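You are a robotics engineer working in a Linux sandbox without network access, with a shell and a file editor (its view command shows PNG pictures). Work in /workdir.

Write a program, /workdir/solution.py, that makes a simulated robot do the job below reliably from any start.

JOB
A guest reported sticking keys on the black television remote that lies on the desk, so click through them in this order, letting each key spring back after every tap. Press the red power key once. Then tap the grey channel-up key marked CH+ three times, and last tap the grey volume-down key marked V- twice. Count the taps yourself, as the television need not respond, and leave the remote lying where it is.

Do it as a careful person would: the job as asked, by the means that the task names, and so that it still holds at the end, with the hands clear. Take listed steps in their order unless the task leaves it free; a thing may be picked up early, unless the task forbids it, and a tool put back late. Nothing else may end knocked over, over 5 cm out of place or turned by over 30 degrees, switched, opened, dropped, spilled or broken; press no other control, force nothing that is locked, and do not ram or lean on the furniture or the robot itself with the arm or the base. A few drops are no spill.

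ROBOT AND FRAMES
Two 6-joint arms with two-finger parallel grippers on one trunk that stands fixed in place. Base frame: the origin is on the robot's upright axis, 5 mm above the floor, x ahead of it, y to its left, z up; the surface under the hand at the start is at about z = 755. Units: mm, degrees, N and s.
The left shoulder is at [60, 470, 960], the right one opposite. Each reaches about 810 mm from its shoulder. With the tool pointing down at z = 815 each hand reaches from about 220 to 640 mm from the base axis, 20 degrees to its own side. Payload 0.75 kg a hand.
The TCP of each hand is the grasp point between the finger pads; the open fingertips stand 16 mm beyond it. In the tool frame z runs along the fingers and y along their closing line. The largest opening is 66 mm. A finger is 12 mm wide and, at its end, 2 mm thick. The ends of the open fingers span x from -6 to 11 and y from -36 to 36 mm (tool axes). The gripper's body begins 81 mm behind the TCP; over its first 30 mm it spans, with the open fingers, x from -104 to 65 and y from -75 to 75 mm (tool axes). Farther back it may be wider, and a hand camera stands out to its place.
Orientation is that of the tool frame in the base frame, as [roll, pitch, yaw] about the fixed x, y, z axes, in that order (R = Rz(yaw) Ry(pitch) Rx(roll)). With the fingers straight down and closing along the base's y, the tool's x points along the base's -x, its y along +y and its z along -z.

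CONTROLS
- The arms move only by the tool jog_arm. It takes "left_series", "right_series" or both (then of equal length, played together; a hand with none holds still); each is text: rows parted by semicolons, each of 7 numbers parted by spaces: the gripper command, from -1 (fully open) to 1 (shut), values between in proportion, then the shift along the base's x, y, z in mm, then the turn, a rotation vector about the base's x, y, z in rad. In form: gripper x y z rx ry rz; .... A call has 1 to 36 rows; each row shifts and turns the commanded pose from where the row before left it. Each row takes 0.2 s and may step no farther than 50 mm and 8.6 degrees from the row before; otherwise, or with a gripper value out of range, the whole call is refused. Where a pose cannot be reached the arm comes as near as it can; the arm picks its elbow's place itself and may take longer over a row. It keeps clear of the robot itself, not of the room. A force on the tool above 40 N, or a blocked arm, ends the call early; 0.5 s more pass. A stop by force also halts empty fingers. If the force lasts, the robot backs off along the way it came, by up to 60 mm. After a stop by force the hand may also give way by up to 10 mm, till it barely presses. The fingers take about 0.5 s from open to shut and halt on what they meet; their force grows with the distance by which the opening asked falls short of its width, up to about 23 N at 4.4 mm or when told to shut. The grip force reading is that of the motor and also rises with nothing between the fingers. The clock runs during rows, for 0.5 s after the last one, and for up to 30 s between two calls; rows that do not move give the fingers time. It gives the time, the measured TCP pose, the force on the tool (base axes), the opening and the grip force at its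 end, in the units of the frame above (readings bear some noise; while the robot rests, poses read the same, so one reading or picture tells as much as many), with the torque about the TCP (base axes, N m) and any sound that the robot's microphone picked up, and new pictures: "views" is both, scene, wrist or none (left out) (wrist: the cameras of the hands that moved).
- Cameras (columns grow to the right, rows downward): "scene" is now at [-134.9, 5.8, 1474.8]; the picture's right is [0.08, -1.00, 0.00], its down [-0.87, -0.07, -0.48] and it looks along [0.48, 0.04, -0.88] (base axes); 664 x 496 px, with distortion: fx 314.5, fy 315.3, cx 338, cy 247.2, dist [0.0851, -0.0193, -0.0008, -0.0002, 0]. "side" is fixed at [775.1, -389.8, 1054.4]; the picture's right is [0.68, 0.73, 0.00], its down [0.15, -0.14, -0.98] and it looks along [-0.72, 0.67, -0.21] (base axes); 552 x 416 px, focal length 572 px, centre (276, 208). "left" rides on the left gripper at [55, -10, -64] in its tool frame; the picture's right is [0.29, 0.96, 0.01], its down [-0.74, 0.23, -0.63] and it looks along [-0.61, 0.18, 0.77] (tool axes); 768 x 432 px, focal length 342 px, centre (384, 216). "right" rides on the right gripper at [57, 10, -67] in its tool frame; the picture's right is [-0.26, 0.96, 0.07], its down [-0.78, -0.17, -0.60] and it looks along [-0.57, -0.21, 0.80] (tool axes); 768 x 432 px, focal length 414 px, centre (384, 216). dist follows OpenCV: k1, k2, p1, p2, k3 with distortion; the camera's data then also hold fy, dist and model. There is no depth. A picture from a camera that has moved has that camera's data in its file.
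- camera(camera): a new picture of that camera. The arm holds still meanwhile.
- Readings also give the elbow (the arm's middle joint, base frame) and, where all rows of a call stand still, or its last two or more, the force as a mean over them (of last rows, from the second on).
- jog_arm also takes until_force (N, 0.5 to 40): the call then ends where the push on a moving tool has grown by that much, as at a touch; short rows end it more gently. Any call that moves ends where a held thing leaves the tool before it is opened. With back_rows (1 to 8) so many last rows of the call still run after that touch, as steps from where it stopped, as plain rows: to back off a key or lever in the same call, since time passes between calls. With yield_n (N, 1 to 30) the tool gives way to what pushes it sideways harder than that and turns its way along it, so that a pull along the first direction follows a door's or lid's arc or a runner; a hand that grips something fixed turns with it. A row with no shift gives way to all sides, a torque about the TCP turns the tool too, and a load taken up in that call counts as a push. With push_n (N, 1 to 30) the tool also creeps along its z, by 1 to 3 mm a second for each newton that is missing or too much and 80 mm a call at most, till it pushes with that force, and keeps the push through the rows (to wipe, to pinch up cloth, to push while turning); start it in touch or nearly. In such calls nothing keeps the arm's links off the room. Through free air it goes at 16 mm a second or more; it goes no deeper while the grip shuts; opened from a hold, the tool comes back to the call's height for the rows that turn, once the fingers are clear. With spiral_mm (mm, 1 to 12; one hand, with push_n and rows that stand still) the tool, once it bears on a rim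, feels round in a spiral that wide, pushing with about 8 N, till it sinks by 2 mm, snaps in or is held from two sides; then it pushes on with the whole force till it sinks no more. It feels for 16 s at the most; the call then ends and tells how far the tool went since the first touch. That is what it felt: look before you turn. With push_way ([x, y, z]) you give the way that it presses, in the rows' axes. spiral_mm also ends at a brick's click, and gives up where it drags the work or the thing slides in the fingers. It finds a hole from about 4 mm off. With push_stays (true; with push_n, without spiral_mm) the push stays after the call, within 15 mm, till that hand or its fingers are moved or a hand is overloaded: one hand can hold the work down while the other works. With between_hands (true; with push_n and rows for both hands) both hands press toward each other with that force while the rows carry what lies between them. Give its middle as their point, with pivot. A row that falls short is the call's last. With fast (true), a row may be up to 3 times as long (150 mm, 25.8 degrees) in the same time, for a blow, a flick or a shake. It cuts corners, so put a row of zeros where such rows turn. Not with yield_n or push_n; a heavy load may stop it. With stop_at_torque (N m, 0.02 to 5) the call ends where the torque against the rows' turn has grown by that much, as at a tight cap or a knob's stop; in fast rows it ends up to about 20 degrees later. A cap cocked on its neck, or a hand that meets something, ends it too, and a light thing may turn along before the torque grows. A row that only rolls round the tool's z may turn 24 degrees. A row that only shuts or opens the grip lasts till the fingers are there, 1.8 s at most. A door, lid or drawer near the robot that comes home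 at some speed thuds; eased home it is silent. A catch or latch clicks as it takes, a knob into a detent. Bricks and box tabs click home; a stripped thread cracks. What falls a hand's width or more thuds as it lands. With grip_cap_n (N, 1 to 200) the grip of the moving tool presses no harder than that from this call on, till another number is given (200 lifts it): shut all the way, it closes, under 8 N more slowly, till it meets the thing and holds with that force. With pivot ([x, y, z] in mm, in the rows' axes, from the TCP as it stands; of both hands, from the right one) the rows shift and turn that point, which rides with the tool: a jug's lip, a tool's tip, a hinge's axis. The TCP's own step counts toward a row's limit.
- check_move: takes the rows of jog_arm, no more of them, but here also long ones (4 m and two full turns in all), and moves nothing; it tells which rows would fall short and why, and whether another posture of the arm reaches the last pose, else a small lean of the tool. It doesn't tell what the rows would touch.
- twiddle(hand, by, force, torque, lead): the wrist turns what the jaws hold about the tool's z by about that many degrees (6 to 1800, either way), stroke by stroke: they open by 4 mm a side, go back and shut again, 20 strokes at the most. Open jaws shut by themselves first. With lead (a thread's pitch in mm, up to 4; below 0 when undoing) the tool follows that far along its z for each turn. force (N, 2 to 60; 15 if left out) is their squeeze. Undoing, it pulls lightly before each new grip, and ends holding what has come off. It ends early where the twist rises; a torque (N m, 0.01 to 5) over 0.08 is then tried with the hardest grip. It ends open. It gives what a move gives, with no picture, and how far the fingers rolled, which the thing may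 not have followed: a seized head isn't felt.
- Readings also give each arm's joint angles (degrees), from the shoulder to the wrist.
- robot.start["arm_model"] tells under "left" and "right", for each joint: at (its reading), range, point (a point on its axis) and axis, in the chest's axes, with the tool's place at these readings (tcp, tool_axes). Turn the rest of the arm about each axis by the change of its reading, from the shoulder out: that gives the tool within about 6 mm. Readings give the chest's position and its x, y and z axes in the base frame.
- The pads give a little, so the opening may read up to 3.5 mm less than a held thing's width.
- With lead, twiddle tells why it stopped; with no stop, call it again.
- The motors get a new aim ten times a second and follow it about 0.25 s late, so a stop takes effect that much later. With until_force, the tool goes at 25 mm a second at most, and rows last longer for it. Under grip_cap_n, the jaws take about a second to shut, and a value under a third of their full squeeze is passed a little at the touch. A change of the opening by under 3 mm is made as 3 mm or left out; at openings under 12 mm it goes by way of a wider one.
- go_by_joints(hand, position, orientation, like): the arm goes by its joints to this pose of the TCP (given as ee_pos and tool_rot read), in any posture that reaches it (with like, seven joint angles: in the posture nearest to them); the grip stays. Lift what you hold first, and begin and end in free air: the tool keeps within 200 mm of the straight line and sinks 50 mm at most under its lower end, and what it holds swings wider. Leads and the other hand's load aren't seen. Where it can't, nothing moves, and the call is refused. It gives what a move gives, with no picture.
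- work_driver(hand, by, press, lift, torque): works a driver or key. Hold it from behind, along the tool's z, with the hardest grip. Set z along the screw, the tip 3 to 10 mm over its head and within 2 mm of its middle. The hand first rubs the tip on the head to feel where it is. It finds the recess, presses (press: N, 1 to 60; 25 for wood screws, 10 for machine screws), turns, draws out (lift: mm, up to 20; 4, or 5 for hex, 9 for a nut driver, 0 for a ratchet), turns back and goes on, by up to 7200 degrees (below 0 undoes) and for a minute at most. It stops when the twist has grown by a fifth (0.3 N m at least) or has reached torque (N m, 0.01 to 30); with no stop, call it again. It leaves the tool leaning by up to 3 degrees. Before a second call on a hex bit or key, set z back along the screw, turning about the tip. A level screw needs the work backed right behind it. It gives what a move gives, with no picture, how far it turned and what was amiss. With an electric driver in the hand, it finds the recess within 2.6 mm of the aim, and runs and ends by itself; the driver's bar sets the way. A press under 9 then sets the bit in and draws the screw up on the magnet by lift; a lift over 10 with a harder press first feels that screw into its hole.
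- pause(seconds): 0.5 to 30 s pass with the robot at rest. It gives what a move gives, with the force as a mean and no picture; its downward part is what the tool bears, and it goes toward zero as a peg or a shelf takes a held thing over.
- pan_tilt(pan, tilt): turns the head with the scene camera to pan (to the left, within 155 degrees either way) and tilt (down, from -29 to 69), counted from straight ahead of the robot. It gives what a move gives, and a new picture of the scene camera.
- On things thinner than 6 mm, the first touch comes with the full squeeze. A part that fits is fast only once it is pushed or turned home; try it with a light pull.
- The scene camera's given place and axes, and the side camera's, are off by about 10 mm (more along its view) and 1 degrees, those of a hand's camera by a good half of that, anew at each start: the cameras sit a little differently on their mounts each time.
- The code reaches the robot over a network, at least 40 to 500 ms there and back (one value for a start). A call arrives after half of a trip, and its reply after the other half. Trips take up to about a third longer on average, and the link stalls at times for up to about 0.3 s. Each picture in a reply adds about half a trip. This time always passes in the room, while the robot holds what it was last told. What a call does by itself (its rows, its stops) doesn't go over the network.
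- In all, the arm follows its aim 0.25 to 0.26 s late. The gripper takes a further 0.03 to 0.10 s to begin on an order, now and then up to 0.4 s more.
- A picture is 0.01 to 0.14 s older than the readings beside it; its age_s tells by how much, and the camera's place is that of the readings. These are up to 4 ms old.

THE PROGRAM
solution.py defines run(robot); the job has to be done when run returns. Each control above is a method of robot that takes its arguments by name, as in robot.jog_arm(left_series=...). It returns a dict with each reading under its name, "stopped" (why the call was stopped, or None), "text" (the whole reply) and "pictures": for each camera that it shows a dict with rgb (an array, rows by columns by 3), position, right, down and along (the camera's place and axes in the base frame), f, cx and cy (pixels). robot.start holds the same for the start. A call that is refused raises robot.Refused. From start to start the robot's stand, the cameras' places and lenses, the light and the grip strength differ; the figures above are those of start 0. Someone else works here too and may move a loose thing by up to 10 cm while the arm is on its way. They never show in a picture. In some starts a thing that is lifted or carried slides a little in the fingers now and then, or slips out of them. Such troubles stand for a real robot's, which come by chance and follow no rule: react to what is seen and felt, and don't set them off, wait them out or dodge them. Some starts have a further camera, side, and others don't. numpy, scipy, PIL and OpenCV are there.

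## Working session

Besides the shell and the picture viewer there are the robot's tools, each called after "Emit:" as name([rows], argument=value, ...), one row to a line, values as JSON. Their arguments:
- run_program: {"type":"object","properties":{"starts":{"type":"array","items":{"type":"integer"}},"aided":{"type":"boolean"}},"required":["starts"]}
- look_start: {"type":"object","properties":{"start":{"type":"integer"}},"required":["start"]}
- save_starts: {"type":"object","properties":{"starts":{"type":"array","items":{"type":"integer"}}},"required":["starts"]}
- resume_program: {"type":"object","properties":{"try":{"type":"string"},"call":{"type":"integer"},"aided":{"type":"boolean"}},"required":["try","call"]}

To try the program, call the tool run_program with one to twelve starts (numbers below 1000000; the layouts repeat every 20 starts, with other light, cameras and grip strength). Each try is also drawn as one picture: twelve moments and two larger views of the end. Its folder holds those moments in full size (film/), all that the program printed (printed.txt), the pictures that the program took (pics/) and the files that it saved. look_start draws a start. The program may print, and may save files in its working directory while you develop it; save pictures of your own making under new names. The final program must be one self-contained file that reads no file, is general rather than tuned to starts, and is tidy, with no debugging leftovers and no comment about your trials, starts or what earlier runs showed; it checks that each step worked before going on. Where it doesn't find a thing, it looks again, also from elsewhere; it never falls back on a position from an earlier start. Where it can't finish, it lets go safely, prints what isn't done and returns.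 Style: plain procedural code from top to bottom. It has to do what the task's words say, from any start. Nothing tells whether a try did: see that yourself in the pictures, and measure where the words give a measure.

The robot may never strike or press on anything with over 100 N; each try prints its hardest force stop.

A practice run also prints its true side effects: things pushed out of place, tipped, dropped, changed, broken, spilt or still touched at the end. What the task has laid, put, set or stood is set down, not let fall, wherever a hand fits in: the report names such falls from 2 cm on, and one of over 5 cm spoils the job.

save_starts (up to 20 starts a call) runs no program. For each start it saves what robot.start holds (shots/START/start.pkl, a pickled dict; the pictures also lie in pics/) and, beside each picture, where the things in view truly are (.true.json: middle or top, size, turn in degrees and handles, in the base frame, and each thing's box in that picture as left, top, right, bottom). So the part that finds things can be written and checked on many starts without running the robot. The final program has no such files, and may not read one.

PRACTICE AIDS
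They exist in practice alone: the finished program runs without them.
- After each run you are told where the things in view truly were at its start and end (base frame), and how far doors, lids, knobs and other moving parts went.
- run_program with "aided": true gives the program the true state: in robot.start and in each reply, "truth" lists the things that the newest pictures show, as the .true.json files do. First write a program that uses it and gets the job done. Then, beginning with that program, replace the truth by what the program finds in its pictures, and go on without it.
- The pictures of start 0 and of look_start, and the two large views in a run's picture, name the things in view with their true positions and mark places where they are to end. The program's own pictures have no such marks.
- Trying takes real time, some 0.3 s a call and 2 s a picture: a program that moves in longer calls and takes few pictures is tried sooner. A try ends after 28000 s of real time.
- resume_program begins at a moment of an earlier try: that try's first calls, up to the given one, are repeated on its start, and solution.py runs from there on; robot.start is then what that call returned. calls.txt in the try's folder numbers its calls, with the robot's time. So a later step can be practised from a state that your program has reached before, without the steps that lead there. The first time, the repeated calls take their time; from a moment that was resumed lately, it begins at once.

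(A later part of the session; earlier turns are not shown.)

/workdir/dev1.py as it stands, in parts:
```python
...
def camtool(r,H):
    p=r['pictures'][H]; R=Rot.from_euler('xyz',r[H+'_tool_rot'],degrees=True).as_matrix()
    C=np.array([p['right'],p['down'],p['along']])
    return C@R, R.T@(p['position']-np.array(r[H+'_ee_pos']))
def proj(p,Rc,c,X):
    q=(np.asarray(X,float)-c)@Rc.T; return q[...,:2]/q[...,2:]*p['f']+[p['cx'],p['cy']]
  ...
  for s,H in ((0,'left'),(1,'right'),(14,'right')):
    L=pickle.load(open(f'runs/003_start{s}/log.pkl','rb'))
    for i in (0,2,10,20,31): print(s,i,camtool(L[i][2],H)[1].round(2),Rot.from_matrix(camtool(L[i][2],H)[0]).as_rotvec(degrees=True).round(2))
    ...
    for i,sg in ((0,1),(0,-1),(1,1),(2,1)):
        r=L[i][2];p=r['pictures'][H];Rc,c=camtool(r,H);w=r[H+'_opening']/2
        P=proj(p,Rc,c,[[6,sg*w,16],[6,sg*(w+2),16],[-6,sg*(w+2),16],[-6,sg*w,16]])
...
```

View /workdir/v.png

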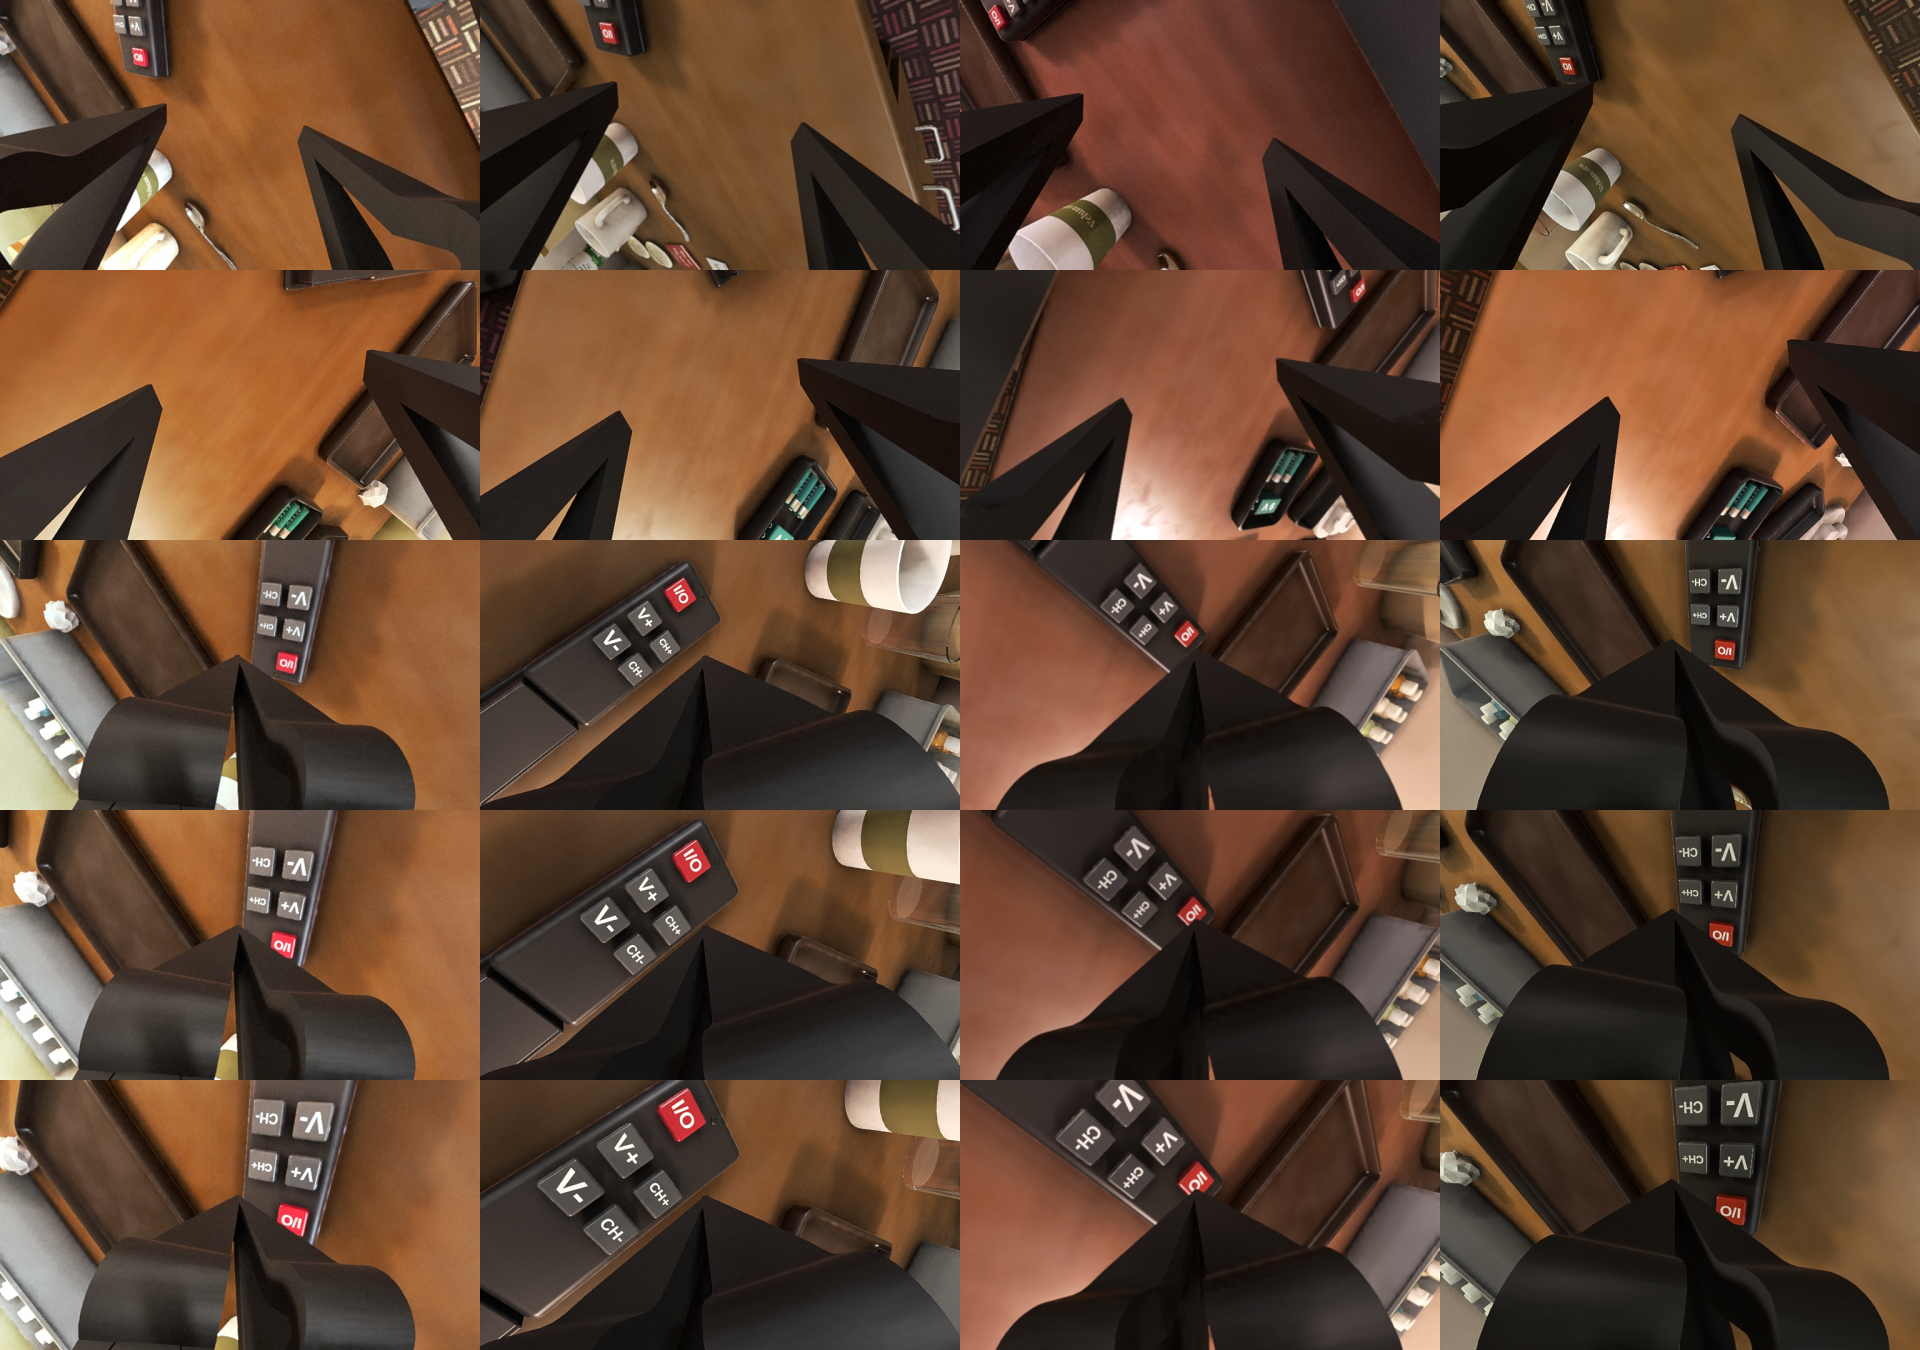

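```bash
cd /workdir; cat > dev3.py <<'E'
import pickle,cv2,numpy as np
from dev1 import *
from scipy.optimize import minimize,least_squares
from scipy.ndimage import map_coordinates
np.set_printoptions(suppress=True,linewidth=200)
D=[];ids={}
def add(r,H,s):
    p=r['pictures'][H];Rc,c=camtool(r,H)
    im=cv2.GaussianBlur(p['rgb'].astype(np.float32),(0,0),1.0)
    g=np.log(im[...,0]+60)
    gy,gx=np.gradient(g); m=np.hypot(gx,gy)+.05
    D.append((p,Rc,c,r[H+'_opening']/2,(gx/m,gy/m),H,ids.setdefault((s,H),len(ids))))
for s in (2,6,12,13):
    for H,tag,r in pickle.load(open(f'runs/004_start{s}/log.pkl','rb')):
        if tag in('open','half','shut'): add(r,H,s)
for s,H in ((0,'left'),(1,'right'),(14,'right')):
    for x in pickle.load(open(f'runs/003_start{s}/log.pkl','rb'))[:3]: add(x[2],H,s)
def edges(M,w):
    E=[];L=32
    for s,m in zip((1,-1),M):
        xa,xc,ya,yc,kx,kc,ky,ki,sh=m
        ww=w+(sh if w<1 else 0)
        e=[[(xa+kx*L,s*(ww+ya+ky*L),16-L),(xa,s*(ww+ya),16)],[(xa,s*(w+yc),16),(xc,s*(w+yc),16)],[(xc,s*(w+yc),16),(xc-kc*L,s*(w+yc+ki*L),16-L)]]
        E+= [x[::s] for x in e]
    return np.array(E)
m=np.array([[5,-5,1.2,0,.22,.28,.39,.04,0]]*2)
obs=[];ims=[]
for i,(p,Rc,c,w,G,H,_) in enumerate(D):
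    im=p['rgb'].copy()
    for j,(a,b) in enumerate(proj(p,Rc,c,edges(m,w)+np.array([0,-2,-2])@Rc)):
        if w<1 and j%3: continue
        v=b-a;l=np.linalg.norm(v);n=np.array([-v[1],v[0]])/l
        t=np.linspace(.2,.8,int(l/2))
        o,k=np.meshgrid(np.arange(-45,45,.33),np.linspace(-.16,.16,81));o=o.ravel();k=k.ravel()
        Q=a+v*t[:,None]+(o[:,None]+k[:,None]*l*(t-.5))[...,None]*n
        gx,gy=[map_coordinates(g,[Q[...,1],Q[...,0]],order=1) for g in G]
        sc=(gx*n[0]+gy*n[1]).mean(1);b=sc.argmax()
        if sc[b]>.35:
            obs.append((i,j,Q[b,[0,-1]]))
            cv2.line(im,tuple((Q[b,0]*16).astype(int)),tuple((Q[b,-1]*16).astype(int)),(0,255,0),1,cv2.LINE_AA,4)
    ims.append(im[80:400,100:700])
cv2.imwrite('v.png',np.vstack([np.hstack(ims[i*3:i*3+3]) for i in range(4)])[:,:,::-1])
for sym in (0,1):
  def res(x):
    M=x[:18].reshape(2,9);T=x[18:].reshape(-1,6);out=[]
    if sym: M=M[[0,0]]
    PP=[proj(d[0],d[1],d[2],Rot.from_rotvec(T[d[6],3:],degrees=True).apply(edges(M,d[3]).reshape(-1,3)-[0,0,16]).reshape(-1,2,3)+[0,0,16]+T[d[6],:3]@d[1]) for d in D]
    for i,j,Q in obs:
        a,b=PP[i][j];v=(b-a)/np.linalg.norm(b-a)
        out+=list((Q-a)@[-v[1],v[0]])
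    return np.r_[out,(T/[8,8,16,1,1,1]).ravel()]
  o=least_squares(res,np.r_[m.ravel(),np.zeros(6*len(ids))],loss='soft_l1',max_nfev=40)
  o=least_squares(res,o.x,loss='cauchy',max_nfev=30)
  T=o.x[18:].reshape(-1,6)
  print(o.x[:18].reshape(2,9).round(3),np.percentile(abs(o.fun[:-66]),[50,75,90]),T.mean(0),T.std(0),sep='\n')
  for k,i in ids.items(): print(k,T[i].round(1))
  r=o.fun[:-66].reshape(-1,2)
  for j in range(6):
    for H in('left','right'): print(j,H,np.median([x for x,ob in zip(r,obs) if ob[1]==j and D[ob[0]][5]==H],0).round(2))
E
time python3 dev3.py
cat > dev4.py <<'E'
import pickle,cv2,numpy as np
L=pickle.load(open('runs/004_start6/log.pkl','rb'))
H,tag,r=L[-1];p=r['pictures'][H]
uv=(np.array([[681,1118],[624,1152],[657,1195],[569,1187],[610,1230]])-[480,1080])*1.6
X=np.array([[-10,74,0],[-11,46,0],[11,46,0],[-11,22,0],[11,22,0]],float)
K=np.array([[p['f'],0,384],[0,p['f'],216],[0,0,1]])
ok,rv,tv=cv2.solvePnP(X,uv,K,None,flags=cv2.SOLVEPNP_SQPNP)
print(cv2.projectPoints(X,rv,tv,K,None)[0][:,0]-uv)
R=cv2.Rodrigues(rv)[0]
A=np.array([[1/16,0,-30],[0,-1/16,100],[0,0,1]])
im=cv2.warpPerspective(p['rgb'],K@np.c_[R[:,:2],tv]@A,(960,1500),flags=cv2.WARP_INVERSE_MAP|cv2.INTER_CUBIC)
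cv2.imwrite('v2.png',im[:,:,::-1])
C=np.array([p['right'],p['down'],p['along']]);print((X@R.T+tv.T)@C+p['position'],C.T@R)
E
python3 dev4.py
```

```text
[[ 9.29  -0.422  2.066  0.349  0.209  0.36   0.429  0.102 -0.76 ]
 [ 9.014 -0.59   1.75  -0.392  0.199  0.348  0.444  0.094 -1.273]]
[0.32838965 0.74228815 2.66861917]
[-0.42683485  0.78115952 -1.39611694  0.17525792 -0.1176086   0.06894586]
[2.46573973 3.01919661 7.26469056 0.3023673  0.37139861 0.38486069]
(2, 'left') [ 1.  -2.7 14.1  0.3  0.1  0.5]
(2, 'right') [  1.8  -1.6 -15.2   0.1  -0.4  -0. ]
(6, 'left') [-3.   8.  -3.9 -0.2 -0.6  0.1]
(6, 'right') [-5.5 -1.2  0.2 -0.4 -0.3 -0.1]
(12, 'left') [ 1.4  0.8 -5.4  0.4 -0.2 -0.5]
(12, 'right') [-0.5 -2.3 -1.6  0.1  0.  -0.7]
(13, 'left') [ 3.8  0.5 -1.4  0.1 -0.4  0.5]
(13, 'right') [-1.4 -0.2 -6.5 -0.   0.5  0.3]
(0, 'left') [-2.6  3.   5.   0.4 -0.6 -0.1]
(1, 'right') [ 0.1  4.1 -5.7  0.5  0.4  0.6]
(14, 'right') [0.1 0.1 4.9 0.7 0.3 0.1]
0 left [-0.06 -0.09]
0 right [0.02 0.02]
1 left [ 0.46 -0.42]
1 right [ 0.11 -0.36]
2 left [ 0.06 -0.2 ]
2 right [-0.56  0.44]
3 left [ 0.16 -0.04]
3 right [ 0.04 -0.1 ]
4 left [-0.02  0.26]
4 right [-1.9   0.18]
5 left [0.07 0.02]
5 right [-0.32 -0.02]
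[[  9.124  -0.573   1.833  -0.018   0.204   0.35    0.436   0.096  -1.001]
 [ 10.231  -1.367  -5.66  -29.66   20.583  -4.751  -8.151 -22.79  -22.395]]
[0.30626274 0.73574683 2.57934333]
[-0.03700174  0.70804488 -1.40164097  0.31600162 -0.12662869  0.09615544]
[2.46355489 3.05125366 7.29933343 0.30794071 0.40588578 0.4155323 ]
(2, 'left') [ 1.4 -2.8 14.3  0.5  0.2  0.6]
(2, 'right') [  2.2  -1.7 -15.2   0.1  -0.4  -0.2]
(6, 'left') [-2.6  8.  -3.9 -0.1 -0.7  0.2]
(6, 'right') [-5.1 -1.3  0.1 -0.3 -0.3 -0.1]
(12, 'left') [ 1.8  0.9 -5.3  0.5 -0.3 -0.5]
(12, 'right') [-0.1 -2.4 -1.6  0.3  0.1 -0.6]
(13, 'left') [ 4.2  0.4 -1.3  0.3 -0.5  0.7]
(13, 'right') [-1.  -0.3 -6.5  0.2  0.5  0.5]
(0, 'left') [-2.2  3.1  5.   0.4 -0.7 -0.1]
(1, 'right') [ 0.5  4.  -5.7  0.7  0.4  0.5]
(14, 'right') [ 0.5 -0.1  4.9  0.8  0.3  0.1]
0 left [-0.09  0.02]
0 right [0.03 0.16]
1 left [ 0.42 -0.52]
1 right [ 0.2  -0.26]
2 left [ 0.02 -0.15]
2 right [-0.54  0.35]
3 left [-0.01  0.05]
3 right [-0.04 -0.19]
4 left [-0.08  0.13]
4 right [-1.84  0.29]
5 left [0.1  0.02]
5 right [-0.23 -0.05]
[[-0.30164686 -0.77764727]
 [ 0.40379847 -0.72888868]
 [-0.64665118  0.8401862 ]
 [ 1.68914302  0.07083084]
 [-0.93682596  0.5532985 ]]
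[[476.38758279  24.1302294  783.84852459]
 [460.20975583   1.26228249 784.4112642 ]
 [478.4415034  -10.59176052 787.72949042]
 [447.05337483 -18.80066069 785.02289397]
 [465.28512241 -30.6547037  788.3411202 ]] [[ 0.8287158   0.54818254 -0.11239931]
 [-0.53882014  0.83595597  0.10383734]
 [ 0.15082846 -0.02548457  0.98826737]]
real	0m20.537s
user	0m28.637s
sys	0m0.551s
```

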